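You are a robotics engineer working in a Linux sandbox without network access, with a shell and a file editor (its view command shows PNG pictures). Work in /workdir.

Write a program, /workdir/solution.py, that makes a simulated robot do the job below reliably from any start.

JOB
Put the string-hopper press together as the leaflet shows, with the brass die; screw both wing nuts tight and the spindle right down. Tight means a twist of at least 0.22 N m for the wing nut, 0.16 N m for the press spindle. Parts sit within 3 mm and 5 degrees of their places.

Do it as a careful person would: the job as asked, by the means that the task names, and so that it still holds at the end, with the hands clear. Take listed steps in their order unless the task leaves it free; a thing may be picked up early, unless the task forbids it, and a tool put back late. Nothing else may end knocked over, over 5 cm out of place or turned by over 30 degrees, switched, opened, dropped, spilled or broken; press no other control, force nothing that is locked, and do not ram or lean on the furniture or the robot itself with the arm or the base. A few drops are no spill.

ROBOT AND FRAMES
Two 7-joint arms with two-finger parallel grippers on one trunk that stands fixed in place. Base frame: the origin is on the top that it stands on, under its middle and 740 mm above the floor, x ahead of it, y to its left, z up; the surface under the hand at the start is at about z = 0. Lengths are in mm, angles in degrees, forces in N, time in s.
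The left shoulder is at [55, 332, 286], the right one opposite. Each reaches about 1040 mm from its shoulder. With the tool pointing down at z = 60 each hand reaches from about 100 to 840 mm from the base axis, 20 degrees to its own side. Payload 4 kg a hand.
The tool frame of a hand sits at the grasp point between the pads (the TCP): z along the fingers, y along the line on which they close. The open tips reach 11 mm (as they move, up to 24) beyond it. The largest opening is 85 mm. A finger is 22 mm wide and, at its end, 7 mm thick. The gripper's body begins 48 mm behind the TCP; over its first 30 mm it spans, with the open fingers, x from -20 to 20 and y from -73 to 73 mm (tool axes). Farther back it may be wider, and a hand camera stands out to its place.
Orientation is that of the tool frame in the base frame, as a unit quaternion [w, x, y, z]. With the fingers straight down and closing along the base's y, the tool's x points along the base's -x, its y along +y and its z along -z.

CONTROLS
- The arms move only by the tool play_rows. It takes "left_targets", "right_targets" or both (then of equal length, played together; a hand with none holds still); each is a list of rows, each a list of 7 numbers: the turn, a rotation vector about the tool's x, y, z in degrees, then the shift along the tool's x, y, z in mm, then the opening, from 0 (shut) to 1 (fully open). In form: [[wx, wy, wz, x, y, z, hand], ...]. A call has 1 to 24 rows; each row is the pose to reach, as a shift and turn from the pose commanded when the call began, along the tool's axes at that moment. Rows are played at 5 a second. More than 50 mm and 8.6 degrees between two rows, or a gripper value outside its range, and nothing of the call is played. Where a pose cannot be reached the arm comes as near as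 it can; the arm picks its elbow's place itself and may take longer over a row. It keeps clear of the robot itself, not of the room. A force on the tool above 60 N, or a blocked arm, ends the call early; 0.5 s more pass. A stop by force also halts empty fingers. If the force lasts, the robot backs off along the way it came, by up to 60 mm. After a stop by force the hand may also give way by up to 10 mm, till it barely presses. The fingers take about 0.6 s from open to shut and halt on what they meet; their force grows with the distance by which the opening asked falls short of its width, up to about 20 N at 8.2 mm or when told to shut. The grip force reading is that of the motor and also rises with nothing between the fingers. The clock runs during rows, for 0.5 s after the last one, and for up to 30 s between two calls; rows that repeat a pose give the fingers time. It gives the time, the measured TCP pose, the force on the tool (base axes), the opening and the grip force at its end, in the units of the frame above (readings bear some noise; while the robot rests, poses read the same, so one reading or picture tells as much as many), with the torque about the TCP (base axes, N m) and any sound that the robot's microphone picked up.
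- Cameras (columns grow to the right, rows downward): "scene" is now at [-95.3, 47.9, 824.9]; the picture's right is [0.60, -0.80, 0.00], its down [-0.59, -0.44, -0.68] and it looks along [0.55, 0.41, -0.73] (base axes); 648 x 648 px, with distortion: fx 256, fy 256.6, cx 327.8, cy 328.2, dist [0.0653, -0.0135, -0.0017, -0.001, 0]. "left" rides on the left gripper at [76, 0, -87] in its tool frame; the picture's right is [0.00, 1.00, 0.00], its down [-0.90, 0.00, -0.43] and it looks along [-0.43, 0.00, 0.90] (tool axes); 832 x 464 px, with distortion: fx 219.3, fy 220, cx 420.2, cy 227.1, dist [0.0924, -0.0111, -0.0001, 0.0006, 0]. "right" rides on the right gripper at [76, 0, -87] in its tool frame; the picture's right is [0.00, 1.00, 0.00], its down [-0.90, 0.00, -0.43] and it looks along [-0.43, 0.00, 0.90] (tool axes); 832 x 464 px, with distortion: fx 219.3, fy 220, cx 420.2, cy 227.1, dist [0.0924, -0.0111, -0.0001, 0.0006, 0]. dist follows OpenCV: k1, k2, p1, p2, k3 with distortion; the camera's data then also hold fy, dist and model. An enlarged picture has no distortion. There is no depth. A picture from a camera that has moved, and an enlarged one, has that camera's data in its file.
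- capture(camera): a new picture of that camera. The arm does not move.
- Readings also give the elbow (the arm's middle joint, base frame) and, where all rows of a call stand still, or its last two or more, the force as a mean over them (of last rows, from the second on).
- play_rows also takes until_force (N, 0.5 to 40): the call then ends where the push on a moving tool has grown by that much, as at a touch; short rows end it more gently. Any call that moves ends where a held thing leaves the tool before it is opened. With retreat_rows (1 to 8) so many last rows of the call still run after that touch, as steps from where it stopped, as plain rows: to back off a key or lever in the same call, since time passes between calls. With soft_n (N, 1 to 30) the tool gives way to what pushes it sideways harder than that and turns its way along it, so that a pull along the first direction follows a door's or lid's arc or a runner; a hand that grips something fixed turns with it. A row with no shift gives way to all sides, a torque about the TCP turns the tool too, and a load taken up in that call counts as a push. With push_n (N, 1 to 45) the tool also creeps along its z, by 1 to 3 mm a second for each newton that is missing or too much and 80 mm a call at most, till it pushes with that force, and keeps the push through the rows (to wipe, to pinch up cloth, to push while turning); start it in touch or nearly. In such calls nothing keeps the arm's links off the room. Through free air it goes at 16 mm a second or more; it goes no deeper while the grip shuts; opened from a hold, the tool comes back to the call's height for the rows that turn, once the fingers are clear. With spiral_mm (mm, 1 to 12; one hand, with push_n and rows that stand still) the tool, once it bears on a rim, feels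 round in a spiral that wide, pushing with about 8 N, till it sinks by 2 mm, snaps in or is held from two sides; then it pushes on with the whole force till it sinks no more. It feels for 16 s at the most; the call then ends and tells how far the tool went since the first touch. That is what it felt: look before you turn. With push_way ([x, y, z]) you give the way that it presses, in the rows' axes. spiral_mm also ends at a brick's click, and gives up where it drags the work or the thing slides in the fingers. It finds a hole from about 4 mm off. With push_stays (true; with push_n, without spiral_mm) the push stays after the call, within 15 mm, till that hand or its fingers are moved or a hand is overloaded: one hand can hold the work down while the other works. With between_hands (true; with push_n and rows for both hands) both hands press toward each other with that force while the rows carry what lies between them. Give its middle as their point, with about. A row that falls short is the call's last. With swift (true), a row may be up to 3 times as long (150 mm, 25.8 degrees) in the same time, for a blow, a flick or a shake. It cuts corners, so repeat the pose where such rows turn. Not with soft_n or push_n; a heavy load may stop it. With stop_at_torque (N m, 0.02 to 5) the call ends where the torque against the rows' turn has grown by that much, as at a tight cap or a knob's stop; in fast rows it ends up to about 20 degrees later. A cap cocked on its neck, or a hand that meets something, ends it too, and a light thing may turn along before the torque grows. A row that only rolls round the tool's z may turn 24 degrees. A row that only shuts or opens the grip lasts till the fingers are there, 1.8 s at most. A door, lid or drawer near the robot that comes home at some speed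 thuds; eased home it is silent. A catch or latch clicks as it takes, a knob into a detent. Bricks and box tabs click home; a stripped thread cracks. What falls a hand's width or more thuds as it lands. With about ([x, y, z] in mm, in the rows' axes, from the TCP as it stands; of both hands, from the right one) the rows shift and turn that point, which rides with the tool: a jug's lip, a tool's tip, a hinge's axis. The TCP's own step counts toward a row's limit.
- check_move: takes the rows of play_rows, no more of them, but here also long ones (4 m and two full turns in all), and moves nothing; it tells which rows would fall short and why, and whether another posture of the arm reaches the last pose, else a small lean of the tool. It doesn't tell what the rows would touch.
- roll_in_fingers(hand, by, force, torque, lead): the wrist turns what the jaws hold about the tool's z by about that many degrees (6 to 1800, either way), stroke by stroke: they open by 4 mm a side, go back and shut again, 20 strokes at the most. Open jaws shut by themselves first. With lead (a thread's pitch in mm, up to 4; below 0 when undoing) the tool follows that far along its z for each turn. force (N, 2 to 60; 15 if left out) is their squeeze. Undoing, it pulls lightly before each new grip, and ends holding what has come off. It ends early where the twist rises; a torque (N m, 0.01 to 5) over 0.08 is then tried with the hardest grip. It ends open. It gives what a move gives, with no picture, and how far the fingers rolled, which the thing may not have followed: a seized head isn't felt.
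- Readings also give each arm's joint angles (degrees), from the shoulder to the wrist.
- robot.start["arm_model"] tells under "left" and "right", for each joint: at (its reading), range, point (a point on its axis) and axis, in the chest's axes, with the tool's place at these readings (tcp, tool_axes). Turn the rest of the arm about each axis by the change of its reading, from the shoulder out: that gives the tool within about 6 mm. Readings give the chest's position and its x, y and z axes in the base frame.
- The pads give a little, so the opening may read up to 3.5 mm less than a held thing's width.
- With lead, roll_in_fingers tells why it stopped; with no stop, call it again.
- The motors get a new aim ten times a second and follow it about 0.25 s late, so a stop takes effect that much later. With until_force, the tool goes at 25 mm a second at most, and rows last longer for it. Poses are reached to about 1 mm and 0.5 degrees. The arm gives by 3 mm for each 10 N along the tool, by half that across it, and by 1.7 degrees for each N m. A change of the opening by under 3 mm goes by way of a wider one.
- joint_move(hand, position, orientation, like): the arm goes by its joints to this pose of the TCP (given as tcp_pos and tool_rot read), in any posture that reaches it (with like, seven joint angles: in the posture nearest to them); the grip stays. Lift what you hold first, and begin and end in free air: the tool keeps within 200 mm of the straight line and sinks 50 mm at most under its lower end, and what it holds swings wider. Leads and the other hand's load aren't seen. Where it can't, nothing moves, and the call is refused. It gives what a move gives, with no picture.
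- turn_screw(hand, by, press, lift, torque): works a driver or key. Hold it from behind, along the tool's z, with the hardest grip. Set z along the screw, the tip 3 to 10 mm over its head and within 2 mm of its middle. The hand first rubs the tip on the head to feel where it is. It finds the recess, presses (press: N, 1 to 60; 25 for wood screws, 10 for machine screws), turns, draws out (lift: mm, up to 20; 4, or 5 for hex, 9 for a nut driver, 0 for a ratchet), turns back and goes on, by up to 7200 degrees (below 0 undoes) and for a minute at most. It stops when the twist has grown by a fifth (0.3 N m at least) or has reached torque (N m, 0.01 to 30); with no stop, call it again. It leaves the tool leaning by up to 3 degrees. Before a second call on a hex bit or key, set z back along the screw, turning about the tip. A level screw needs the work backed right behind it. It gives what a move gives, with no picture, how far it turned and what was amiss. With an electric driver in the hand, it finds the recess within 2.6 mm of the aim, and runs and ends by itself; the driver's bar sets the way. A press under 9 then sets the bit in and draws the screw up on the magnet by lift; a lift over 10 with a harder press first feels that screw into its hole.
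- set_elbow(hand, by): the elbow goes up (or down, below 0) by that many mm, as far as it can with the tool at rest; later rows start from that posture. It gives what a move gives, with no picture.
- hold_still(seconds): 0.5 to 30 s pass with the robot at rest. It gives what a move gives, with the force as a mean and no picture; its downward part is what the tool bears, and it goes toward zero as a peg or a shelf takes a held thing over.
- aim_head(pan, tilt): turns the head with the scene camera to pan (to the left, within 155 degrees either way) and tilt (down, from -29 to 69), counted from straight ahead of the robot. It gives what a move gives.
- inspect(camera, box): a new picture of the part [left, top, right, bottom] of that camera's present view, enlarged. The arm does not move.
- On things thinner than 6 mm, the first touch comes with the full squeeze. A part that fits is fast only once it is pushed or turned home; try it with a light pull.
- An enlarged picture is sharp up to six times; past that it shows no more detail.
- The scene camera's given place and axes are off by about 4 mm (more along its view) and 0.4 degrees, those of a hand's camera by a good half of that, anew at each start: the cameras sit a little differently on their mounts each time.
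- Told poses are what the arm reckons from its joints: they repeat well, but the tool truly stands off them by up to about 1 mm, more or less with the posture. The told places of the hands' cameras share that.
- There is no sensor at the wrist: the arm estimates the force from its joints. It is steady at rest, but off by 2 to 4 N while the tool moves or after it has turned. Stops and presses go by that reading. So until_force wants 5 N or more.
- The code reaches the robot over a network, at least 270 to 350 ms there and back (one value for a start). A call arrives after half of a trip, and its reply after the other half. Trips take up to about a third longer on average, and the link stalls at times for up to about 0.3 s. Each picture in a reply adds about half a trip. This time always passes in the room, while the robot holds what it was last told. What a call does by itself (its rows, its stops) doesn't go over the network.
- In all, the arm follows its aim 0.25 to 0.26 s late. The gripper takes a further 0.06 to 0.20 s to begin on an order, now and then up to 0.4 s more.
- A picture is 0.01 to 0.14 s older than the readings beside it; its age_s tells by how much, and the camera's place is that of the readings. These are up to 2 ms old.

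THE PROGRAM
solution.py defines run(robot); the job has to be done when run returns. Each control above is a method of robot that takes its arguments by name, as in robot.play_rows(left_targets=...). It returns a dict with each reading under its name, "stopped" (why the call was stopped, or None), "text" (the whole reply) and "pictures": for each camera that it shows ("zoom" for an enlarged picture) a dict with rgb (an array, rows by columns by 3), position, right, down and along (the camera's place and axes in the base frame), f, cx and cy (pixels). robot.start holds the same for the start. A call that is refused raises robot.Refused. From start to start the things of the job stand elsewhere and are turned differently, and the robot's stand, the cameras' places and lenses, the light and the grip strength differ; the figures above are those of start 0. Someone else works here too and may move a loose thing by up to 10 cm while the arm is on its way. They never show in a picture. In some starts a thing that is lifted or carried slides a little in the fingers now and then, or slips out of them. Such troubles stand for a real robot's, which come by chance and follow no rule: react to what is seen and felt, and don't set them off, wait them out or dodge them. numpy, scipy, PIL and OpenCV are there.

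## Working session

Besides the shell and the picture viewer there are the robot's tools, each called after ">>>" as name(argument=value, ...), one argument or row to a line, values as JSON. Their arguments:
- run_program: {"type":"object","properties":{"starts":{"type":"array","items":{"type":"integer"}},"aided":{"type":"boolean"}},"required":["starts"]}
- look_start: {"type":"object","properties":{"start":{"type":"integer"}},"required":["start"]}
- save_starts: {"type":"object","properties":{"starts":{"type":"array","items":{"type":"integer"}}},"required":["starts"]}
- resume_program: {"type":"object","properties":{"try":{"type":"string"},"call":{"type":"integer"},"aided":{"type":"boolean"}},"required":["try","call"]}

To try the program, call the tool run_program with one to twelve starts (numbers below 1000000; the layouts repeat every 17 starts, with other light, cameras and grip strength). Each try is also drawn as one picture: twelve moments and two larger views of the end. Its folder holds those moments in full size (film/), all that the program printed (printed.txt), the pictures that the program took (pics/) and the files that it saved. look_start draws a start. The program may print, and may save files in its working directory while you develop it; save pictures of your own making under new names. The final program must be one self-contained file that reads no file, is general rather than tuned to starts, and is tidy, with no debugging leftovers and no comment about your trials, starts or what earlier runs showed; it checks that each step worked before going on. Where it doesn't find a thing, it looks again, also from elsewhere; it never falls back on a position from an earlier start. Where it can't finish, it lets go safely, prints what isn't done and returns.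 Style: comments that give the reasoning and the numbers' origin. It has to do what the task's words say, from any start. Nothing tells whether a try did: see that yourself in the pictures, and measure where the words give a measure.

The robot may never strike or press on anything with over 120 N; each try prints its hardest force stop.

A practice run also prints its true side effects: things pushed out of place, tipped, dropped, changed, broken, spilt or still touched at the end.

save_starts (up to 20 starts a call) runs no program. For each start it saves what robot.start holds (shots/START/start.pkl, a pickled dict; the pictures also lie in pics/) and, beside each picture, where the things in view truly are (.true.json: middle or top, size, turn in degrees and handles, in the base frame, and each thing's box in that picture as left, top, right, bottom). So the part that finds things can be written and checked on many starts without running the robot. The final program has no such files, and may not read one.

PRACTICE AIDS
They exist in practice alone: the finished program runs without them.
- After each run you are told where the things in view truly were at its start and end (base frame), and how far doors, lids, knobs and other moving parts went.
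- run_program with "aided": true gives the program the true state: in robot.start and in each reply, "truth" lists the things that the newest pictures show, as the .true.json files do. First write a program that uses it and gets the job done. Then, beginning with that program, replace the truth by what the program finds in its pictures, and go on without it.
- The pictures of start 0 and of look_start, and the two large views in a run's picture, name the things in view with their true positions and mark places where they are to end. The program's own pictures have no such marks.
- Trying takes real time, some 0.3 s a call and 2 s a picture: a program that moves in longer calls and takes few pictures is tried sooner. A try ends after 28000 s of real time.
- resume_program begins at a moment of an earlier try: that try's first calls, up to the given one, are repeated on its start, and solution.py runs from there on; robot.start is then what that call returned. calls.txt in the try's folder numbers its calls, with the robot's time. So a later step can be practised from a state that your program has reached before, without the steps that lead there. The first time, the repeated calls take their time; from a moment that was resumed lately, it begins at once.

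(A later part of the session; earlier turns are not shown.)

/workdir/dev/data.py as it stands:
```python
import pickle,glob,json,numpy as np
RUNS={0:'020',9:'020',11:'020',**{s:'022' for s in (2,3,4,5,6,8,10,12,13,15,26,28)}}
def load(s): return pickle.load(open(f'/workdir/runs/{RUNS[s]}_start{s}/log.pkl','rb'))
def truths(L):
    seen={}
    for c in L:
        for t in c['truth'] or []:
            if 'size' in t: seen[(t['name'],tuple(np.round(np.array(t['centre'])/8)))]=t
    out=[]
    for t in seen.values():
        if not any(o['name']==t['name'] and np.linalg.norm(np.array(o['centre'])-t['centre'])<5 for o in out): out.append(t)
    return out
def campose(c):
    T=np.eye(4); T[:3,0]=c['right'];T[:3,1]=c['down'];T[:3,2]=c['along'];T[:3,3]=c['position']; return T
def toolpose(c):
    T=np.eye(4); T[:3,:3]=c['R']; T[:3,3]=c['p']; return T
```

```bash
cd /workdir && cat src/i_*.py src/j_*.py
```

```text
# ---------------------------------------------------------------------------------------------
# The room: what is in the way.
# ---------------------------------------------------------------------------------------------


def edge_points(view, others):
    """Where the view's edges are in space, from their shift in views taken a little aside."""
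    grey, *other_greys = (each.tones().mean(2) for each in (view, *others))
    slopes = (np.int16(125 * cv2.Sobel(grey, -1, *order)) for order in ((1, 0), (0, 1)))
    edges = cv2.Canny(*slopes, 800 * FAINT_EDGE, 1400 * FAINT_EDGE, L2gradient=True)
    pixels = np.float32(np.argwhere(edges & view.usable)[:, ::-1])
    pixels = pixels[view.rays(pixels)[:, 2] < -0.45]
    rays = view.rays(pixels) / -view.rays(pixels)[:, 2:]
    patch = np.float32([*itertools.product((-2, 0, 2), repeat=2), *itertools.product((-1, 1), repeat=2)])

    def pattern(image, middles):
        values = sampled(image, np.float32(middles) + patch[:, None])
        return values - values.mean(0)

    mine = pattern(grey, pixels)
    nearness = np.linspace(1 / 3000, 1 / 140, 100)  # under a pixel from one depth to the next
    misfit, in_sight = np.zeros((2, len(nearness), len(pixels)), np.float32)
    for other, other_grey in zip(others, other_greys):
        for k, near in enumerate(nearness):
            there = other.pixels(view.eye + rays / near)
            theirs, shown = pattern(other_grey, there), sampled(other.usable, there) == 255
            difference = np.sum((mine - theirs) ** 2, 0) / np.sum(mine ** 2 + theirs ** 2, 0)
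            misfit[k] += np.where(shown, difference, 0.1) / len(others)
            in_sight[k] += shown
    best, each = misfit[1:-1].argmin(0) + 1, np.arange(len(pixels))
    before, least, after = (misfit[best + step, each] for step in (-1, 0, 1))
    rival = np.where(np.abs(np.arange(len(nearness))[:, None] - best) > 3, misfit, 9).min(0)
    sure = (in_sight[best, each] == len(others)) & (least < 0.1) & (rival > 2 * least + 0.02)
    best = best + 0.5 * (before - after) / np.maximum(before + after - 2 * least, 1e-6)
    return (view.eye + rays / np.interp(best, range(len(nearness)), nearness)[:, None])[sure]


def in_crowd(points, crowd, count, mm):
    """Whether each point has so many of the crowd that near; false matches come alone."""
    return KDTree(crowd).query(points, count)[0][:, -1] < mm


def lift_needed(pose, boxes, obstacles, margin=0.0):
    """By how much boxes at this pose would have to rise to be clear above the table and the
    obstacles: rows of x, y, z and a margin of their own."""
    corners = np.vstack(apply(pose, corners_of(boxes)))
    low, high = corners.min(0), corners.max(0) + [0, 0, np.inf]
    beyond = np.maximum(low - obstacles[:, :3], obstacles[:, :3] - high).max(1)
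    near = obstacles[beyond < obstacles[:, 3] + margin]
    enter, leave = crossings(apply(inverse(pose), near[:, :3]), boxes, pose[2, :3], near[:, 3] + margin)
    return np.max(-enter[enter < leave], initial=max(0.0, margin - 1.5 - low[2]))


def hand_room(width):
    """The hand's boxes, the roomier the less exactly their places are known."""
    margins = np.repeat([0.0, 2.5, 6.0], [2, 6, 5])
    return hand_boxes(width) + margins[:, None, None] * [[-1], [1]]


class Room:
    """The things of the job by their shapes, all else by points on it."""

    def __init__(self, things, shoulders):
        self.things, self.shoulders = things, np.array(shoulders)
        self.clutter = np.zeros((0, 3))
        self.table = None  # the borders of a piece of the plane that surely is table
        # The arms stand on columns, which no hand gets over.
        self.columns = np.vstack([np.pad(along_circle(52, 200, 8)[:, :3] + shoulder, ((0, 0), (0, 1)))
                                  for shoulder in shoulders])

    def add_clutter(self, points):
        points = points[points[:, 2] > 12]  # lower ones may be print or shadows on the table
        points = points[length(points[:, None, :2] - self.shoulders[:, :2]).min(1) > 75]
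        points = points[in_crowd(points, points, 6, 10)]
        points = points[np.argsort(-points[:, 2])]  # of each patch of 5 mm, the highest is kept
        self.clutter = points[np.unique(points[:, :2] // 5, axis=0, return_index=True)[1]]
        near = self.clutter[length(self.clutter - place_of(self.things[0].pose)) < 500]
        on_table = [self.columns[:, :3], near[in_crowd(near, near, 20, 20)]]
        for thing in self.things:
            if thing.found:
                self.place(thing, thing.pose)
                on_table.append(apply(thing.pose, thing.shape.points))
        self.table = ConvexHull(np.vstack(on_table)[:, :2]).equations

    def place(self, thing, pose):
        """Notes where a thing is. Its shape takes the place of the points on it and of strays."""
        thing.pose, thing.found = pose, True
        gaps = thing.shape.distance(apply(inverse(pose), self.clutter))
        self.clutter = self.clutter[(gaps > 14) & ((gaps > 60) | in_crowd(self.clutter, self.clutter[gaps > 14], 10, 20))]
        for part in self.things:
            if part.mounted:
                part.pose = self.things[0].pose @ part.seat

    def others(self, thing):
        return [(other.shape, other.pose) for other in self.things if other.found and other is not thing]

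    def obstacles(self, but):
        # High points are on sheets that show few of them, and are given a wider berth.
        rows = [np.c_[self.clutter, 3 + self.clutter[:, 2] / 15]]
        for thing in self.things:
            if thing.pose is not None and thing is not but:
                margin = 0.3 if thing.mounted or thing.shape is STAND else 2.0
                rows.append(np.pad(apply(thing.pose, thing.shape.points), ((0, 0), (0, 1)),
                                   constant_values=margin))
        return np.vstack(rows)

    def free_spots(self, thing, shoulder):
        """A few places on the table that are roomy and handy for that shoulder's arm."""
        line = np.arange(-360, 361, 20)
        spots = np.stack(np.meshgrid(line, line), -1).reshape(-1, 2) + self.things[0].pose[:2, 3]
        spots = spots[np.abs(length(spots - shoulder[:2]) - 450) < 160]  # for an upright tool
        inside = -(spots @ self.table[:, :2].T + self.table[:, 2]).max(1)
        taken = KDTree(np.vstack([self.obstacles(thing), self.columns])[:, :2])
        free = np.minimum(taken.query(spots)[0], 2 * inside) - thing.shape.radius
        worth = np.minimum(free, 60) - length(spots - thing.pose[:2, 3]) / 10
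        poses = np.reshape([shift(*spots[i]) for i in np.argsort(-worth) if free[i] > 5], (-1, 4, 4))
        return poses[list(itertools.islice(distinct(thing.shape, poses, 90), 5))]


# ---------------------------------------------------------------------------------------------
# Planning: which arm, which grasp, which way through the air.
# ---------------------------------------------------------------------------------------------

HOVER, NEAR = 100.0, 45.0  # how far back from a grasp the hand stops to look
HEADINGS = np.array([turn(z=angle) for angle in range(0, 360, 15)])

# poses: of the tool, where it takes the part (unless it has it) and where it leaves it.
Plan = namedtuple("Plan", "cost arm grasp poses to_press", defaults=[None] * 4)


def effort(arm, poses):
    """About 1 for a tool that leans by 30 degrees; infinite for a pose out of reach."""
    lean = np.degrees(np.arccos(np.clip(-poses[..., 2, 2], -1, 1)))
    one_finger_lower = np.abs(poses[..., 2, 1])
    return (np.maximum(arm.strain(poses), arm.strain(poses @ shift(z=-HOVER)))
            + np.where(lean < 95, lean / 40 + (lean / 60) ** 2, np.inf) + 4 * one_finger_lower)


class Planner:
    def __init__(self, arms, room):
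        self.arms, self.room, self.stand = arms, room, room.things[0]

    def screwing_arm(self, part):
        return min(self.arms, key=lambda arm: effort(
            arm, self.stroke_start(arm, part, 0) @ part.grasps[0].pose) + 2 * arm.parked)

    def stroke_start(self, arm, part, height):
        """A screw's pose from which half a turn keeps the wrist in the middle of its range."""
        axis = place_of(self.stand.pose @ part.seat)
        return shift(*axis + height * Z) @ turn(z=heading(axis - arm.shoulder) + 90)

    def on_press(self, arm, part):
        """The poses at which the hand may leave the part on the press."""
        if part.shape is NUT:
            return self.stroke_start(arm, part, part.led_to)[None]
        return (self.stand.pose @ part.seat @ shift(z=part.led_to)
                @ (HEADINGS if part.pitch else part.symmetries))

    def on_table(self, part, rest):
        spots = self.room.free_spots(part, self.arms[0].shoulder)
        return np.reshape([spot @ HEADINGS @ rest @ side for spot in spots for side in BOTH_SIDES],
                          (-1, 4, 4))

    def transfer(self, arms, part, grasps, *starts, to_press=True):
        """The best plan to take the part onto the press, or else to where it lies better.
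        starts: its pose in all its symmetries, if it is not yet held."""
        # A nut is given its first turn before it is let go, so the tool has to be on its axis.
        final = [grasp for grasp in grasps if to_press and (
            part.shape is not NUT or within(grasp.pose, part.grasps[0].pose, 5, 10))]
        best = Plan(np.inf)
        for detour, rest in zip((0, 5, 15), (None, *part.rests)):
            for arm in sorted(arms, key=lambda each: each.parked):
                extra = detour + 2 * arm.parked
                if extra < best.cost:
                    goals = self.on_table(part, rest) if detour else self.on_press(arm, part)
                    plan = self.cheapest(arm, part, grasps if detour else final, [*starts, goals],
                                         best.cost - extra)
                    best = plan._replace(cost=plan.cost + extra, to_press=not detour) if plan else best
        if best.arm is None:
            raise Trouble("the hands find no way to move it")
        return best

    def cheapest(self, arm, part, grasps, stations, limit):
        """The grasp that does best at one of the part's poses of each station, if it costs less
        than the limit. The slow tests are made only on what is in the lead."""
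        if not grasps or not all(map(len, stations)):
            return None
        obstacles = np.vstack([self.room.obstacles(part), self.room.columns])

        def blocked(pose, width):
            boxes, pose = hand_room(width + FINGER_PLAY), shift(z=1.5) @ pose
            return lift_needed(pose, hand_room(width), obstacles) or any(
                lift_needed(pose @ shift(z=-back), boxes, obstacles)
                for back in (0, 15, 30, 50, 75, HOVER))

        def tight(pose, width):
            return lift_needed(shift(z=12) @ pose, hand_room(width + FINGER_PLAY), obstacles, 7)

        tests = ((blocked, np.inf), (tight, 1.5), (lambda pose, _: arm.refuses(pose), np.inf))
        tools = [poses @ np.array([grasp.pose for grasp in grasps])[:, None] for poses in stations]
        costs = [effort(arm, poses) + [[grasp.cost / 2] for grasp in grasps] for poses in tools]
        passed = [np.zeros(cost.shape, int) for cost in costs]
        while (totals := sum(cost.min(1) for cost in costs)).min() < limit:
            g = totals.argmin()
            leads = [(g, cost[g].argmin()) for cost in costs]
            count, k = min((done[lead], k) for k, (done, lead) in enumerate(zip(passed, leads)))
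            if count == len(tests):
                return Plan(totals[g], arm, grasps[g], [poses[i] for poses, i in zip(tools, leads)])
            test, penalty = tests[count]
            costs[k][leads[k]] += penalty if test(tools[k][leads[k]], grasps[g].width) else 0
            passed[k][leads[k]] += 1
        return None

    def way(self, arm, goal, bodies, but, floor):
        """Poses that lead up, across and down to the goal, no higher than need be. bodies: boxes
        that ride with the tool, each with its pose in the tool frame. floor: their least height."""
        poses, obstacles = arm.between(arm.pose, goal), self.room.obstacles(but)
        out = poses[:, :2, 3] - arm.shoulder[:2]
        # This far from its column, the hand may turn freely even with the bridge in it.
        poses[:, :2, 3] += unit(out) * np.maximum(180 - length(out), 0)[:, None]
        poses[:, 2, 3] = min(arm.pose[2, 3], goal[2, 3])
        lifts = np.array([max(max(lift_needed(pose @ frame, boxes, obstacles, 18),
                                  floor - apply(pose @ frame, corners_of(boxes))[..., 2].min())
                              for frame, boxes in bodies) for pose in poses])
        rising, falling = np.maximum.accumulate(lifts), np.maximum.accumulate(lifts[::-1])[::-1]
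        # Each height is reached a step early and kept a step longer, so that no corner is cut.
        poses[:, 2, 3] += np.minimum([*rising[1:], rising[-1]], [falling[0], *falling[:-1]])
        return [*poses, goal]
```

```bash
cd /workdir && cat src/k_*.py
```

```text
# ---------------------------------------------------------------------------------------------
# The job.
# ---------------------------------------------------------------------------------------------

SAFE_HEIGHT = 360.0  # of the TCP: as high as the hands start, and well above the leaflets
TOUCH = 6.0  # N; the force reading is off by up to 4
TIGHT = 0.36  # N m: the 0.22 that the job asks, and the noise of the torque reading on top


def stand_in_scene(robot):
    """Roughly where the head's camera sees the stand."""
    picture = robot.start["pictures"]["scene"]
    for pan in (45, -45, 0, 90, -90, None):
        poses, scores = guesses(STAND, np.eye(4), View(picture, told_camera(picture)), (0, 0), 1000)
        if len(scores) and scores[0] > 0.44:  # its pictures on the leaflet get up to 0.4
            return poses[0]
        if pan is not None:
            robot.aim_head(pan=pan, tilt=50)
            picture = robot.capture(camera="scene")["pictures"]["scene"]
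    raise Trouble("the stand is nowhere to be seen")


class Job:
    def __init__(self, robot, things):
        self.robot, self.things, self.stand = robot, things, things[0]
        self.stand.pose = stand_in_scene(robot)
        self.arm, self.idle_arm = sorted(
            (Arm(robot, side) for side in ("left", "right")),
            key=lambda arm: length(arm.shoulder - place_of(self.stand.pose)))
        self.camera = HandCamera(self.arm)
        self.room = Room(things, [self.arm.shoulder, self.idle_arm.shoulder])
        self.planner = Planner(self.arm, self.room)
        self.held = self.grasp = None

    # Looking.

    def viewpoints(self, thing, radius, height, first=45):
        middle = place_of(thing.pose)
        angles = heading(middle - self.arm.shoulder) + first + np.arange(0, 360, 90)
        return [self.arm.over(middle + apply(turn(z=angle), radius * X), height) for angle in angles]

    def survey(self):
        """Gets the other arm out of the way and looks at the table from all round the stand."""
        def cross_over(arm, goal):
            arm.go(arm.between(shift(z=goal[2, 3] - arm.pose[2, 3]) @ arm.pose, goal), opening=FULLY_OPEN)
            arm.settle()

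        cross_over(self.idle_arm, self.idle_arm.over(self.idle_arm.shoulder + 300 * X, 420))
        measured, points = False, []
        for pose in self.viewpoints(self.stand, 230, SAFE_HEIGHT):
            views = []
            for aside in (shift(y=50), shift(-50), shift()):
                cross_over(self.arm, pose @ aside)
                measured = measured or (not views and self.camera.measure_mount())
                views.append(self.camera.wide())
            points.append(edge_points(views[2], views[:2]))
            for thing in self.things:
                if not thing.found:
                    self.scan(thing, views[2])
        self.room.add_clutter(np.vstack(points))

    def recognise(self, thing, point, expected=()):
        """Whether an enlarged picture shows the thing near the point, in one of the expected
        poses or at rest; if so, its pose is noted."""
        shape, others = thing.shape, self.room.others(thing)
        view = self.camera.zoom(point, length(shape.points - coloured_middle(shape)).max() + 15)
        fits = [fitted(shape, pose, view, [1.5, 1.5, 1.5, 2, 2, 5], others) for pose in expected]
        # What was expected and what is usual need a little less proof than the rest.
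        fits = [fit._replace(proof=1.1 * fit.proof) for fit in fits]
        near_plate = thing is not self.stand and length((point - place_of(self.stand.pose))[:2]) < 130
        for level in (0, PLATE_TOP) if near_plate else (0,):
            for rest in thing.rests:
                fits += [fit._replace(proof=1.15 * fit.proof) if rest is thing.rests[0] else fit
                         for fit in sightings(shape, shift(z=level) @ rest, view, point, others)]
        fits = [fit for fit in fits if fit.seen > (0.2 if expected else 0.6) and not any(
            other is shape and within(pose, fit.pose, 15, 180) for other, pose in others)]
        for _ in range(3 if fits else 0):
            best = max(fits, key=lambda fit: fit.proof)
            if best.match > thing.least_match - (0.08 if expected else 0):
                self.room.place(thing, best.pose)
                return True
            fits.append(fitted(shape, best.pose, view, [3, 3, 4, 10, 10, 8], others))  # it may lean
        return False

    def scan(self, thing, view):
        """Whether one of the likeliest patches of colour in the view turns out to be the thing."""
        shape, middle, others = thing.shape, place_of(self.stand.pose), self.room.others(thing)
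        rests = thing.rests[:1 if thing.pose is None else 2]
        poses, scores = map(np.concatenate, zip(
            *(guesses(shape, rest, view, middle, 500, others) for rest in rests)))
        poses = poses[np.argsort(-scores)[:np.sum(scores > 0.3)]]
        return any(self.recognise(thing, apply(poses[i], coloured_middle(shape))) for i in
                   itertools.islice(distinct(shape, poses, shape.radius), 3 if thing.pose is None else 5))

    def look_at(self, thing):
        """Whether the thing is about where it is taken to be."""
        self.arm.settle()
        headings = HEADINGS[:12] if thing.pitch and self.height_on_press(thing) < thing.entry else [np.eye(4)]
        thing.found = self.recognise(thing, apply(thing.pose, coloured_middle(thing.shape)),
                                     list(thing.pose @ headings))
        return thing.found

    def search(self, thing):
        """Looks for a thing from here, from round its last place, then from round the stand."""
        near = [] if thing.pose is None else [None, *self.viewpoints(thing, 130, 260, 180)]
        for pose in (*near, *self.viewpoints(self.stand, 280, 300, 0),
                     *self.viewpoints(self.stand, 200, SAFE_HEIGHT)):
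            if pose is not None:
                self.fly(pose)
                self.arm.grip(FULLY_OPEN)
            if (near and self.look_at(thing)) or self.scan(thing, self.camera.wide()):
                return
        raise Lost(f"the {thing.name} is nowhere to be seen")

    def measure_stand(self, view, point, others=()):
        """Puts the stand's pose right, most exactly at this point of it."""
        frame = shift(*apply(self.stand.pose, point))
        fit = fitted(STAND, self.stand.pose, view, [1.5, 1.5, 0.7, 0.2, 0.2, 0.8],
                     [*self.room.others(self.stand), *others], frame)
        if fit.match < 0.3:
            self.stand.found = False
            raise Trouble("the stand is not where it was")
        self.room.place(self.stand, shift(*apply(fit.pose, point)) @ turn(z=heading(fit.pose[:, 0]))
                        @ shift(*-point))

    def measure_grasp(self, view):
        """Finds how the held part sits between the fingers, where it may have slid and swung."""
        pads = self.arm.pose @ shift(z=tips_ahead(self.grasp.width) - 7)
        fit = max((fitted(self.held.shape, self.arm.pose @ inverse(self.grasp.pose), view, doubt, frame=pads)
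                   for doubt in ([1, 0.3, 1, 0.7, 2, 0.7], [3, 0.5, 3, 2, 10, 2])), key=lambda fit: fit.proof)
        if fit.match < self.held.least_match - 0.1:
            raise Trouble("it has shifted in the fingers")
        self.grasp = self.grasp._replace(pose=inverse(fit.pose) @ self.arm.pose)

    def height_on_press(self, part):
        """How far above its seat the part stands; infinite if it is beside it or askew."""
        pose = inverse(self.stand.pose @ part.seat) @ part.pose
        in_line = length(pose[:2, 3]) < 3 and angle_between(pose[:3, 2], Z) < 5 and pose[2, 3] > -4
        return pose[2, 3] if in_line else np.inf

    # Handling.

    def fly(self, goal):
        """Takes the hand through the air; what it holds is carried low, in case it slips."""
        bodies = [(np.eye(4), hand_room(self.arm.width))]
        if self.held:
            points = self.held.shape.points
            bodies.append((inverse(self.grasp.pose), np.array([[points.min(0), points.max(0)]])))
        for floor in (35 if self.held else 100, 160, 280):
            way = self.planner.way(goal, bodies, self.held, floor)
            if self.arm.can_follow(way):
                return self.arm.go(way, mm=30 if self.held else 40)
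        raise Trouble("the arm finds no way there")

    def pick(self, part):
        grasp, (pose, _), _ = self.planner.transfer(part, part.grasps, part.pose @ part.symmetries)
        self.fly(pose @ shift(z=-HOVER))
        for back, how in ((NEAR, {"mm": 20}), (0, {"mm": 5, "until_force": 2 * TOUCH})):
            same = self.look_at(part) and [new for new in part.pose @ part.symmetries @ grasp.pose
                                           if within(new, pose, 8, 7.6)]
            if not same:
                raise Trouble("it is not where it was")
            pose = same[0]
            self.arm.go([pose @ shift(z=-back - NEAR), pose @ shift(z=-back)],
                        opening=grasp.width + FINGER_PLAY, **how)
        self.arm.grip(0)
        self.held, self.grasp = part, grasp._replace(pose=inverse(part.pose) @ self.arm.pose)
        part.found = False
        if not self.still_holding():
            self.let_go()
            raise Trouble("the fingers did not close on it")

    def still_holding(self):
        return abs(self.arm.width - self.grasp.width) < 3

    def let_go(self):
        self.held.pose, self.held = self.arm.pose @ inverse(self.grasp.pose), None
        self.arm.grip(self.grasp.width + FINGER_PLAY)
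        self.arm.go([self.arm.pose @ shift(z=-NEAR)], mm=15)

    def lower(self, pose):
        """Goes down toward the pose until the held part touches."""
        stopped = self.arm.move([pose], mm=2.5, until_force=TOUCH)
        if not self.still_holding():
            raise Trouble(stopped or "it slipped out")

    def put(self, part, to_press=True):
        """Takes the held part to the press, or to the table if this grasp doesn't get it there."""
        _, (pose,), on_press = self.planner.transfer(part, [self.grasp], to_press=to_press)
        if on_press:
            self.insert(part, inverse(self.stand.pose) @ pose @ inverse(self.grasp.pose))
        else:
            self.fly(shift(z=15) @ pose)
            self.lower(shift(z=-4) @ pose)
        self.let_go()

    def insert(self, part, goal):
        """Leads the held part to the goal, a pose in the stand's frame."""
        def tool_at(height):
            return self.stand.pose @ shift(z=height - part.led_to) @ goal @ self.grasp.pose

        # One picture shows both the part and its place, so that errors of the camera cancel.
        self.fly(tool_at(part.entry + 25))
        self.arm.settle()
        mouth = apply(part.seat, part.entry * Z)
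        view = self.camera.zoom(apply(self.stand.pose, mouth + part.shape.middle + 12 * Z),
                                part.shape.radius + 20)
        self.measure_grasp(view)
        self.measure_stand(view, mouth, [(part.shape, self.arm.pose @ inverse(self.grasp.pose))])
        self.arm.go_exactly(tool_at(part.entry + 4))
        self.lower(tool_at(part.led_to if part.led_to > part.loose else part.led_to - 4))
        if self.arm.pose[2, 3] > tool_at(part.led_to + 3)[2, 3]:
            raise Trouble("it met something on its way in")
        if part.shape is NUT:
            self.start_thread(part)

    # Screwing.

    def stroke(self, part, angle):
        """Turns what the fingers hold clockwise and follows its thread down. Returns how far,
        and whether it was stopped."""
        start, axis = self.arm.pose, place_of(self.stand.pose @ part.seat)
        poses = [turned_about(axis, shift(z=-part.pitch * a / 360) @ turn(z=-a), start)
                 for a in np.linspace(0, angle, 2 + int(angle / 8))[1:]]
        # A lower limit would be reached by the drift of the torque reading alone.
        stopped = self.arm.move(poses, stop_at_torque=0.3)
        return (heading(start[:, 0]) - heading(self.arm.pose[:, 0]) + 90) % 360 - 90, stopped

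    def start_thread(self, nut):
        """Gives the held nut half a turn and tries with a light pull whether it has caught."""
        self.stroke(nut, 180)
        if not self.arm.move([shift(z=6) @ self.arm.pose], mm=1, until_force=TOUCH):
            raise Trouble("its thread did not catch")

    def screw_down(self, part):
        """Turns a part that stands on its thread, half a turn to each new grip, until it is tight."""
        grasp, opening, clear = part.grasps[0], 54.0, shift(z=24)  # free of wings and of the handle

        def tool_at(height, angle):
            return self.planner.stroke_start(part, height) @ turn(z=-angle) @ grasp.pose

        def measured_height():
            self.arm.settle()
            self.measure_stand(self.camera.zoom(place_of(part.pose), 95), place_of(part.seat))
            if not self.look_at(part) or self.height_on_press(part) > part.loose + 3:
                raise Trouble("it does not stand on its thread")
            return self.height_on_press(part)

        at = 180
        self.fly(shift(z=NEAR) @ tool_at(part.loose, at))
        self.arm.grip(opening)
        height = measured_height()
        angle = heading(tool_at(0, 0)[:, 0]) - heading(part.pose[:, 0])
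        for _ in range(int(2 * part.loose / part.pitch) + 8):
            angle = (angle + 12) % 180 - 12  # the part is the same after half a turn
            self.arm.go([*(clear @ tool_at(height, a) for a in np.linspace(at, angle, 3)),
                         tool_at(height, angle)], mm=15, degrees=12)
            self.arm.grip(0)
            if self.arm.width < grasp.width - 3:
                raise Trouble("the fingers did not close on it")
            turned, stopped = self.stroke(part, max(180 - angle, 30))
            at = angle = angle + turned
            height = max(0, height - part.pitch * turned / 360)
            if self.twist_on_opening(opening, stopped) > TIGHT:
                break
        else:
            raise Trouble("it does not get tight")
        self.arm.go([shift(z=NEAR) @ self.arm.pose], mm=15)
        part.pose = self.stand.pose @ part.seat
        if measured_height() > 2.5:
            raise Lost(f"the {part.name} is stuck before it is down")

    def twist_on_opening(self, opening, stopped):
        """Opens the fingers; by how much the torque falls then is free of the reading's drift."""
        if not stopped:
            self.arm.grip(opening)
            return 0.0
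        self.arm.settle()
        held = self.arm.torque[2]
        self.arm.grip(opening)
        self.arm.settle()
        return held - self.arm.torque[2]

    # The whole.

    def mount(self, part):
        """Does, again and again, what is next for the part as things stand, until it is in place."""
        misses = 0
        for _ in range(16):
            try:
                for thing in (self.stand, part):
                    if not thing.found and thing is not self.held:
                        self.search(thing)
                if not self.held and self.height_on_press(part) < part.loose + 2.5:
                    if part.pitch:
                        self.screw_down(part)
                    part.mounted = True
                    return
                if not self.held:
                    self.pick(part)
                    misses = 0
                self.put(part, to_press=misses < 3)
            except Trouble as trouble:
                print(f"{part.name}: {trouble}; trying again")
                misses += 1
                self.recover()
        raise Lost(f"the {part.name} would not go into its place")

    def recover(self):
        """Takes note of a part that has fallen, and gets the hand off whatever it has met."""
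        self.arm.settle()
        if self.held and not self.still_holding():
            x, y, _ = place_of(self.arm.pose)
            self.held.pose, self.held = shift(x, y) @ self.held.rests[0], None
        if not self.held and self.arm.opening == 0:
            self.arm.grip(self.arm.width + FINGER_PLAY)
        self.arm.move([shift(z=15) @ self.arm.pose if self.held else self.arm.pose @ shift(z=-30)], mm=10)

    def finish(self):
        """Leaves nothing in the hand, and the hand clear of everything."""
        if self.held:
            self.put(self.held, to_press=False)
        self.fly(self.arm.over(place_of(self.arm.pose), SAFE_HEIGHT))


def run(robot):
    things, job = things_in_order(), None
    try:
        job = Job(robot, things)
        job.survey()
        for part in things[1:]:
            job.mount(part)
    except (Trouble, Lost, robot.Refused) as reason:
        print(f"Stopped: {reason}")
    try:
        if job:
            job.finish()
    except (Trouble, robot.Refused) as reason:
        print(f"The hand could not be taken clear: {reason}")
    undone = [part.name for part in things[1:] if not part.mounted]
    print("Not done: " + ", ".join(undone) if undone else "The press is put together and tight.")
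```

```bash
cd /workdir && cat dev/p0.py dev/p1.py dev/p2.py dev/p3.py; cat lay.py; ls runs; ls dev
```

```text
import os; os.environ['OPENBLAS_NUM_THREADS']='1'
import sys,time,glob; sys.path.insert(0,'/workdir/dev')
from data import *
from logm import sheet
for f in sorted(glob.glob('/workdir/src/*.py')): exec(compile(open(f).read(),f,'exec'))
np.set_printoptions(precision=1,suppress=True,linewidth=200)
SH={'press stand':STAND,'brass die':DIE,'press barrel':BARREL,'wooden piston':PISTON,'press bridge':BRIDGE,'wing nut':NUT,'press spindle':SPINDLE}
def tpose(t):
    sh=SH[t['name']]
    if sh is SPINDLE: return shift(*t['centre'])@turn(z=t['yaw'])@turn(x=t['tilt'])@shift(z=-45)
    return shift(*t['centre'][:2])@turn(z=t['yaw'])
def overlay(v,sh,pose,im=None,col=(0,255,255),others=()):
    im=v.rgb.copy() if im is None else im
    e,_=visible_edges(sh,pose,v,others)
    for p in v.pixels(apply(pose,e[:,:3])): cv2.circle(im,(int(p[0]*8),int(p[1]*8)),8,col,-1,cv2.LINE_AA,3)
    return im
class Fake:
    start=pickle.load(open('/workdir/shots/0/start.pkl','rb')); n=0
    def check_move(self,**k): self.n+=1; return {'text':''}
def cloud(s):
    f=f'/tmp/cloud{s}.pkl'
    if not os.path.exists(f):
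        L=load(s); MT=pickle.load(open('/workdir/dev/mounts.pkl','rb')); M0=inverse(toolpose(L[1]))@campose(L[1]); P=[]
        for k in range(4):
            vs=[View(c,campose(c)@inverse(M0)@MT[s],apply(toolpose(c),corners_of(hand_boxes(c['width'])[:9]))) for c in L if c['stop']==k and c['tag'].startswith('wide')]
            P.append(edge_points(vs[0],vs[1:]))
        pickle.dump((np.vstack(P),truths(L),L[0]['side']),open(f,'wb'))
    return pickle.load(open(f,'rb'))
def world(s):
    P,TT,side=cloud(s); rb=Fake(); TH=things_in_order(); arms={k:Arm(rb,k) for k in ('left','right')}; arm=arms[side]
    room=Room(TH,[a.shoulder for a in arms.values()]); TT=list(TT)
    for t in TH:
        k=next(i for i,x in enumerate(TT) if SH.get(x['name']) is t.shape); room.place(t,tpose(TT.pop(k)))
    room.add_clutter(P); arm.pose=arm.over(place_of(TH[0].pose),360)
    other=[a for a in arms.values() if a is not arm][0]; other.parked=True
    return rb,TH,arm,room,Planner([arm,other],room)
def lean(p): return round(angle_between(p[:3,2],-Z))
def plot(room,TH,k=1.3,n=950):
    st=place_of(TH[0].pose); im=np.full((n,n,3),255,np.uint8); px=lambda p:(int(n/2+k*(p[0]-st[0])),int(n/2-k*(p[1]-st[1])))
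    for t in TH:
        if t.pose is not None:
            for p in apply(t.pose,t.shape.points): cv2.circle(im,px(p),0,(0,0,0),-1)
    for p in room.columns: cv2.circle(im,px(p),1,(0,0,0),-1)
    for p in room.clutter[np.argsort(room.clutter[:,2])]:
        cv2.circle(im,px(p),2,cv2.applyColorMap(np.uint8([[255*(min(p[2],270)/270)**.5]]),cv2.COLORMAP_JET)[0,0,::-1].tolist(),-1)
    return im
exec(open('/workdir/dev/p0.py').read())
def do(pl,room,part,out):
    for k in range(5):
        try: p=pl.transfer(pl.arms,part,part.grasps,part.pose@part.symmetries)
        except Trouble: out.append(part.name+' FAIL'); return False
        g,(a,b),on,arm=p.grasp,p.poses,p.to_press,p.arm
        for x in pl.arms: x.parked=x is not arm
        arm.pose=a; arm.joints[6]=arm.postures(a)[5]; pts=part.shape.points
        w=pl.way(arm,shift(z=part.entry+25-part.led_to if on else 15)@b,[(np.eye(4),hand_room(g.width)),(inverse(g.pose),np.array([[pts.min(0),pts.max(0)]]))],part,35)
        sn=arm.strain(np.array(w)).max()
        if p.cost>1 or sn>1.5 or arm is not pl.arms[0]: out.append(f"{part.name[-4:]}{'' if arm is pl.arms[0] else '*'} w{g.width}{'+' if g.cost else ''} {lean(a)}/{lean(b)}{'' if on else ' T'} j{arm.postures(a)[5]:.0f}/{arm.postures(b)[5]:.0f} c{p.cost:.1f} s{sn:.1f}")
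        arm.pose=b@shift(z=-45); arm.joints[6]=arm.postures(b)[5]; room.place(part,b@inverse(g.pose))
        if on: part.mounted=True; room.place(part,part.pose); return True
    out.append('LOOP'); return False
if __name__=='__main__':
  for s in list(RUNS)[:13]:
    rb,TH,arm,room,pl=world(s); out=[]; t0=time.time()
    for part in TH[1:]: do(pl,room,part,out)
    print(s,' | '.join(out),rb.n,round(time.time()-t0,1))
exec(open('/workdir/dev/p0.py').read())
ims=[]
for s in map(int,sys.argv[1:]):
    rb,TH,arm,room,pl=world(s); ims.append(plot(room,TH))
sheet(ims,'/workdir/pics/m.png',2,950)
exec(open('/workdir/dev/p0.py').read())
def why(s,i,where,n=6):
    rb,TH,arm,room,pl=world(s); part=TH[i]
    for t in TH[1:i]: t.mounted=True; room.place(t,TH[0].pose@t.seat)
    P=pl.on_press(part) if where=='press' else part.pose@part.symmetries
    ob=np.vstack([room.obstacles(part),room.columns]); res=[]
    for g in part.grasps:
        for p in P@g.pose:
            e=pl.effort(p)
            if not np.isfinite(e): continue
            worst=(0,)
            for back,w in [(0,g.width)]+[(b,g.width+14) for b in (0,15,30,50,75,100)]:
                for k,b in enumerate(hand_room(w)):
                    l=lift_needed(shift(z=1.5)@p@shift(z=-back),b[None],ob)
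                    if l>worst[0]: worst=(round(float(l),1),back,k)
            res.append((worst,g.width,lean(p),round(float(e),1)))
    print(s,part.name,where,'r',length((place_of(P[0])-arm.shoulder)[:2]).round(),len(res),sorted(res)[:n])
why(0,5,'press');why(9,6,'press');why(9,1,'press');why(4,1,'press');why(4,4,'pick');why(10,6,'pick');why(12,5,'pick');why(13,5,'pick');why(13,6,'pick');why(6,7,'pick');why(6,7,'press')
import json,pickle,glob,os,sys
import numpy as np
ss=sorted(int(os.path.basename(p)) for p in glob.glob('shots/*'))
if len(sys.argv)>1: ss=[int(a) for a in sys.argv[1:]]
for s in ss:
    st=pickle.load(open(f'shots/{s}/start.pkl','rb'))
    print('==',s,'L',st['left_tcp_pos'],st['left_tool_rot'],'R',st['right_tcp_pos'],st['right_tool_rot'],'chest',st['chest position'],st['chest axes'][0],st['head pan, tilt'], st['pictures']['scene']['position'])
    seen={}
    for c in ['scene','left','right']:
        for e in json.load(open(f'shots/{s}/pics/000_{c}.true.json'))['things']:
            seen[(e['name'],tuple(e['centre']))]=e
    for e in seen.values():
        if 'size' in e: print('   ',e['name'],e['centre'],e['size'],e['yaw'],e['tilt'],e['foot_top_z'])
002_start2
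004_start2
005_start2
006_start2
007_start2
008_start2
009_start2
010_start19
011_start19
012_start19
013_start19
014_start19
015_start19
016_start19
017_start19
018_start19
019_start19
020_start0
020_start11
020_start4
020_start9
021_start4
022_start10
022_start12
022_start13
022_start15
022_start2
022_start26
022_start28
022_start3
022_start4
022_start5
022_start6
022_start8
023_start0
024_start0
ba.py
ba1.pkl
ba2.pkl
collect.py
data.py
logm.py
m1.py
m2.py
m3.py
m4.py
m5.py
m6.py
m7.py
meas.py
mont.py
mounts.pkl
p0.py
p1.py
p2.py
p3.py
v1.py
v2.py
v3.py
v4.py
v5.py
v6.py
v7.py
v8.py
v9.py
x1.py
x10.py
x11.py
x12.py
x13.py
x2.py
x3.py
x4.py
x5.py
x6.py
x7.py
x8.py
x9.py
xlib.py
y1.py
z1.py
```

View /workdir/start0/pics/000_scene.png

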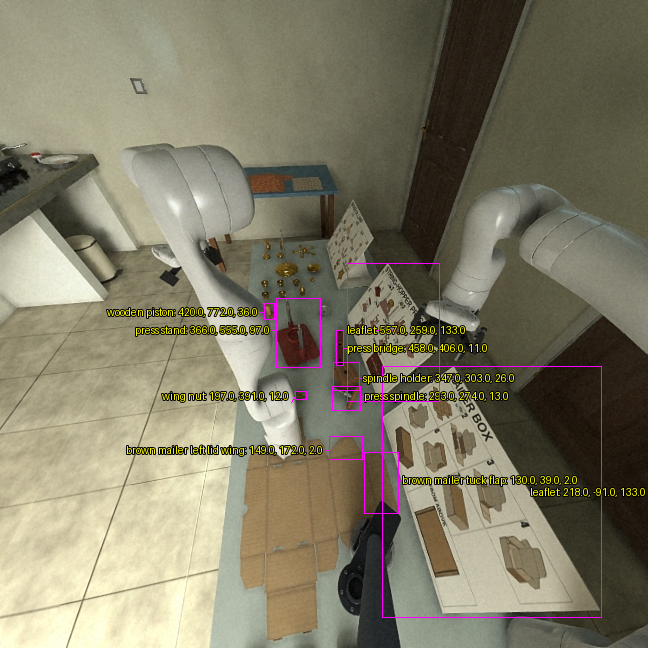

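```bash
cd /workdir && python3 dev/p1.py; cat dev/data.py dev/logm.py; python3 dev/p2.py 4 9 13 11
```

```text
0  die w58 0/0 j33/37 c1.5 s0.0 |  nut w19 30/30 T j-4/11 c7.0 s0.0 |  nut w19 0/0 j31/-90 c1.0 s0.3 |  nut w19 45/45 T j3/5 c8.4 s0.0 |  nut w19 0/0 j16/-90 c1.0 s0.3 | ndle w18+ 16/16 T j153/28 c10.4 s0.6 | ndle w13.4 36/60 j131/-29 c4.2 s0.4 22 1.8
9  die w58 15/15 T j11/24 c5.9 s0.0 |  die w58 0/0 T j34/24 c5.8 s0.2 |  die w58 0/0 T j24/24 c5.0 s0.0 |  die w58 0/0 T j24/24 c5.0 s0.0 |  die w58 0/0 T j24/24 c5.0 s0.0 | LOOP | rrel w51 15/15 j26/17 c1.8 s0.3 | ston w24 15/15 j24/-11 c1.1 s0.0 | idge w26 15/15 j-25/38 c1.7 s0.2 |  nut w19 15/15 T j2/15 c5.9 s0.0 |  nut w19 0/0 j30/-90 c1.1 s0.9 | ndle* w13.4 6/6 T j9/30 c8.8 s0.0 | ndle* w13.4 36/60 j-36/114 c4.2 s0.3 24 2.8
11  die w58 0/0 j-6/27 c1.5 s0.0 | idge w26 15/15 j81/-24 c3.5 s0.7 |  nut w19 0/0 j17/-90 c1.5 s0.6 |  nut* w41.5+ 15/15 T j-40/32 c10.9 s0.0 |  nut w19 0/0 j18/-90 c3.3 s0.4 | ndle w18+ 47/16 T j-101/33 c14.6 s1.1 | ndle w13.4 36/60 j133/-25 c4.2 s0.4 18 1.6
2  die w58 0/0 j-32/-12 c1.5 s0.0 |  nut w19 15/15 T j14/32 c6.0 s0.1 |  nut w19 15/15 T j13/32 c6.8 s0.0 | ndle w13.4 36/60 j178/26 c4.7 s0.9 18 1.0
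3  die w58 0/0 j29/57 c1.5 s0.0 |  nut w19 15/15 T j3/26 c5.9 s0.0 |  nut w19+ 30/30 T j-3/-7 c8.0 s0.0 | ndle w13.4 21/75 j-169/-18 c4.9 s0.8 18 1.2
4  die w58 0/0 T j20/35 c5.4 s0.0 |  die w58 0/0 T j35/35 c5.0 s0.0 |  die w58 0/0 T j35/35 c5.0 s0.0 |  die w58 0/0 T j35/35 c5.0 s0.0 |  die w58 0/0 T j35/35 c5.0 s0.0 | LOOP | idge* w26 0/0 j-144/19 c2.5 s0.5 |  nut* w19 0/0 j-71/-90 c0.2 s0.1 |  nut* w19 0/0 j-51/-90 c1.2 s0.1 | ndle* w13.4 31/60 j-10/-134 c4.0 s0.4 32 3.4
5  die w58 0/0 j26/-18 c1.5 s0.0 | idge w26 0/0 j-20/-78 c1.6 s0.1 |  nut w19+ 30/30 T j6/-6 c8.0 s0.0 |  nut w19 0/0 j-79/-90 c2.0 s1.0 | ndle w13.4 6/6 T j34/24 c5.6 s0.0 | ndle w13.4 6/6 T j24/24 c5.3 s0.0 | ndle w13.4 6/6 T j24/24 c5.3 s0.0 | ndle w13.4 6/6 T j24/24 c5.3 s0.0 | ndle w13.4 6/6 T j24/24 c5.3 s0.0 | LOOP 34 2.1
6  die w58 0/0 j27/46 c1.5 s0.0 |  nut w19 0/0 j43/-90 c1.3 s0.4 |  nut w19 15/15 T j-19/6 c6.3 s0.0 | ndle w18+ 45/45 T j178/121 c13.6 s1.1 | ndle w13.4 6/6 T j-23/16 c5.3 s0.0 | ndle w13.4 21/75 j13/158 c4.9 s0.6 24 1.6
8  die w58 0/0 j28/54 c3.2 s0.8 |  nut w19 15/15 T j7/15 c6.1 s0.1 |  nut w19 0/0 j31/-90 c1.0 s0.2 |  nut w41.5+ 15/15 T j-11/25 c9.0 s0.0 | ndle w13.4 6/90 j-105/-11 c6.9 s0.2 18 1.8
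10  die w58 0/0 j-25/22 c1.5 s0.0 |  nut w19 15/15 T j-6/24 c5.9 s0.0 |  nut* w19 30/30 T j-88/18 c9.1 s0.1 |  nut w19 0/0 j-40/-90 c2.8 s0.1 | ndle w13.4 36/60 j-152/-27 c4.4 s0.6 14 1.4
12  die w58 15/15 T j-1/12 c5.9 s0.0 |  die w58 0/0 j-0/15 c1.5 s0.0 |  nut w19+ 30/30 T j-7/-11 c8.2 s0.0 |  nut w19 30/30 T j-4/-15 c7.2 s0.2 | ndle w13.4 21/21 T j3/17 c6.3 s0.0 | ndle w13.4 6/6 T j27/34 c5.3 s0.0 | ndle w13.4 6/6 T j34/12 c5.3 s0.0 | ndle w13.4 6/6 T j12/12 c5.3 s0.0 | ndle w13.4 6/6 T j12/12 c5.3 s0.0 | LOOP 38 3.0
13  die w58 15/15 T j-2/32 c6.3 s0.2 |  die w58 0/0 j26/58 c1.5 s0.0 |  nut* w19+ 0/0 T j40/27 c9.6 s0.0 |  nut w19 0/0 j-84/-90 c3.2 s0.4 | wing nut FAIL | ndle w13.4 21/75 j-157/-19 c5.5 s0.3 16 1.9
15  die w58 0/0 j27/-58 c1.5 s0.0 |  nut w19 45/45 T j-0/-16 c8.4 s0.1 |  nut w41.5+ 30/30 T j-9/28 c10.1 s0.0 | ndle w18+ 6/6 T j54/30 c9.2 s0.0 | ndle w13.4 21/75 j140/21 c4.6 s0.5 22 1.5
import pickle,glob,json,numpy as np
RUNS={0:'020',9:'020',11:'020',**{s:'022' for s in (2,3,4,5,6,8,10,12,13,15,26,28)}}
def load(s): return pickle.load(open(f'/workdir/runs/{RUNS[s]}_start{s}/log.pkl','rb'))
def truths(L):
    seen={}
    for c in L:
        for t in c['truth'] or []:
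            if 'size' in t: seen[(t['name'],tuple(np.round(np.array(t['centre'])/8)))]=t
    out=[]
    for t in seen.values():
        if not any(o['name']==t['name'] and np.linalg.norm(np.array(o['centre'])-t['centre'])<5 for o in out): out.append(t)
    return out
def campose(c):
    T=np.eye(4); T[:3,0]=c['right'];T[:3,1]=c['down'];T[:3,2]=c['along'];T[:3,3]=c['position']; return T
def toolpose(c):
    T=np.eye(4); T[:3,:3]=c['R']; T[:3,3]=c['p']; return T
import pickle,sys,numpy as np
from PIL import Image,ImageDraw
def sheet(ims,out,cols=3,w=None,labels=None):
    ims=[Image.fromarray(i) for i in ims]
    w=w or min(832,1980//cols)
    ims=[i.resize((w,int(i.height*w/i.width)),Image.LANCZOS) if i.width!=w else i for i in ims]
    h=max(i.height for i in ims)
    W=Image.new('RGB',(w*cols,h*((len(ims)+cols-1)//cols)))
    for k,i in enumerate(ims):
        if labels: ImageDraw.Draw(i).text((3,3),str(labels[k]),fill=(255,255,0))
        W.paste(i,(w*(k%cols),h*(k//cols)))
    W.save(out)
if __name__=='__main__':
    L=pickle.load(open(sys.argv[1]+'/log.pkl','rb'))
    a=sys.argv[2].split('x')
    idx=eval(sys.argv[3]) if len(sys.argv)>3 else range(len(L))
    sheet([L[i]['rgb'] for i in idx],'/workdir/pics/m.png',int(a[0]),int(a[1]) if len(a)>1 else None,[f"{i} {L[i]['tag']}" for i in idx])
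```

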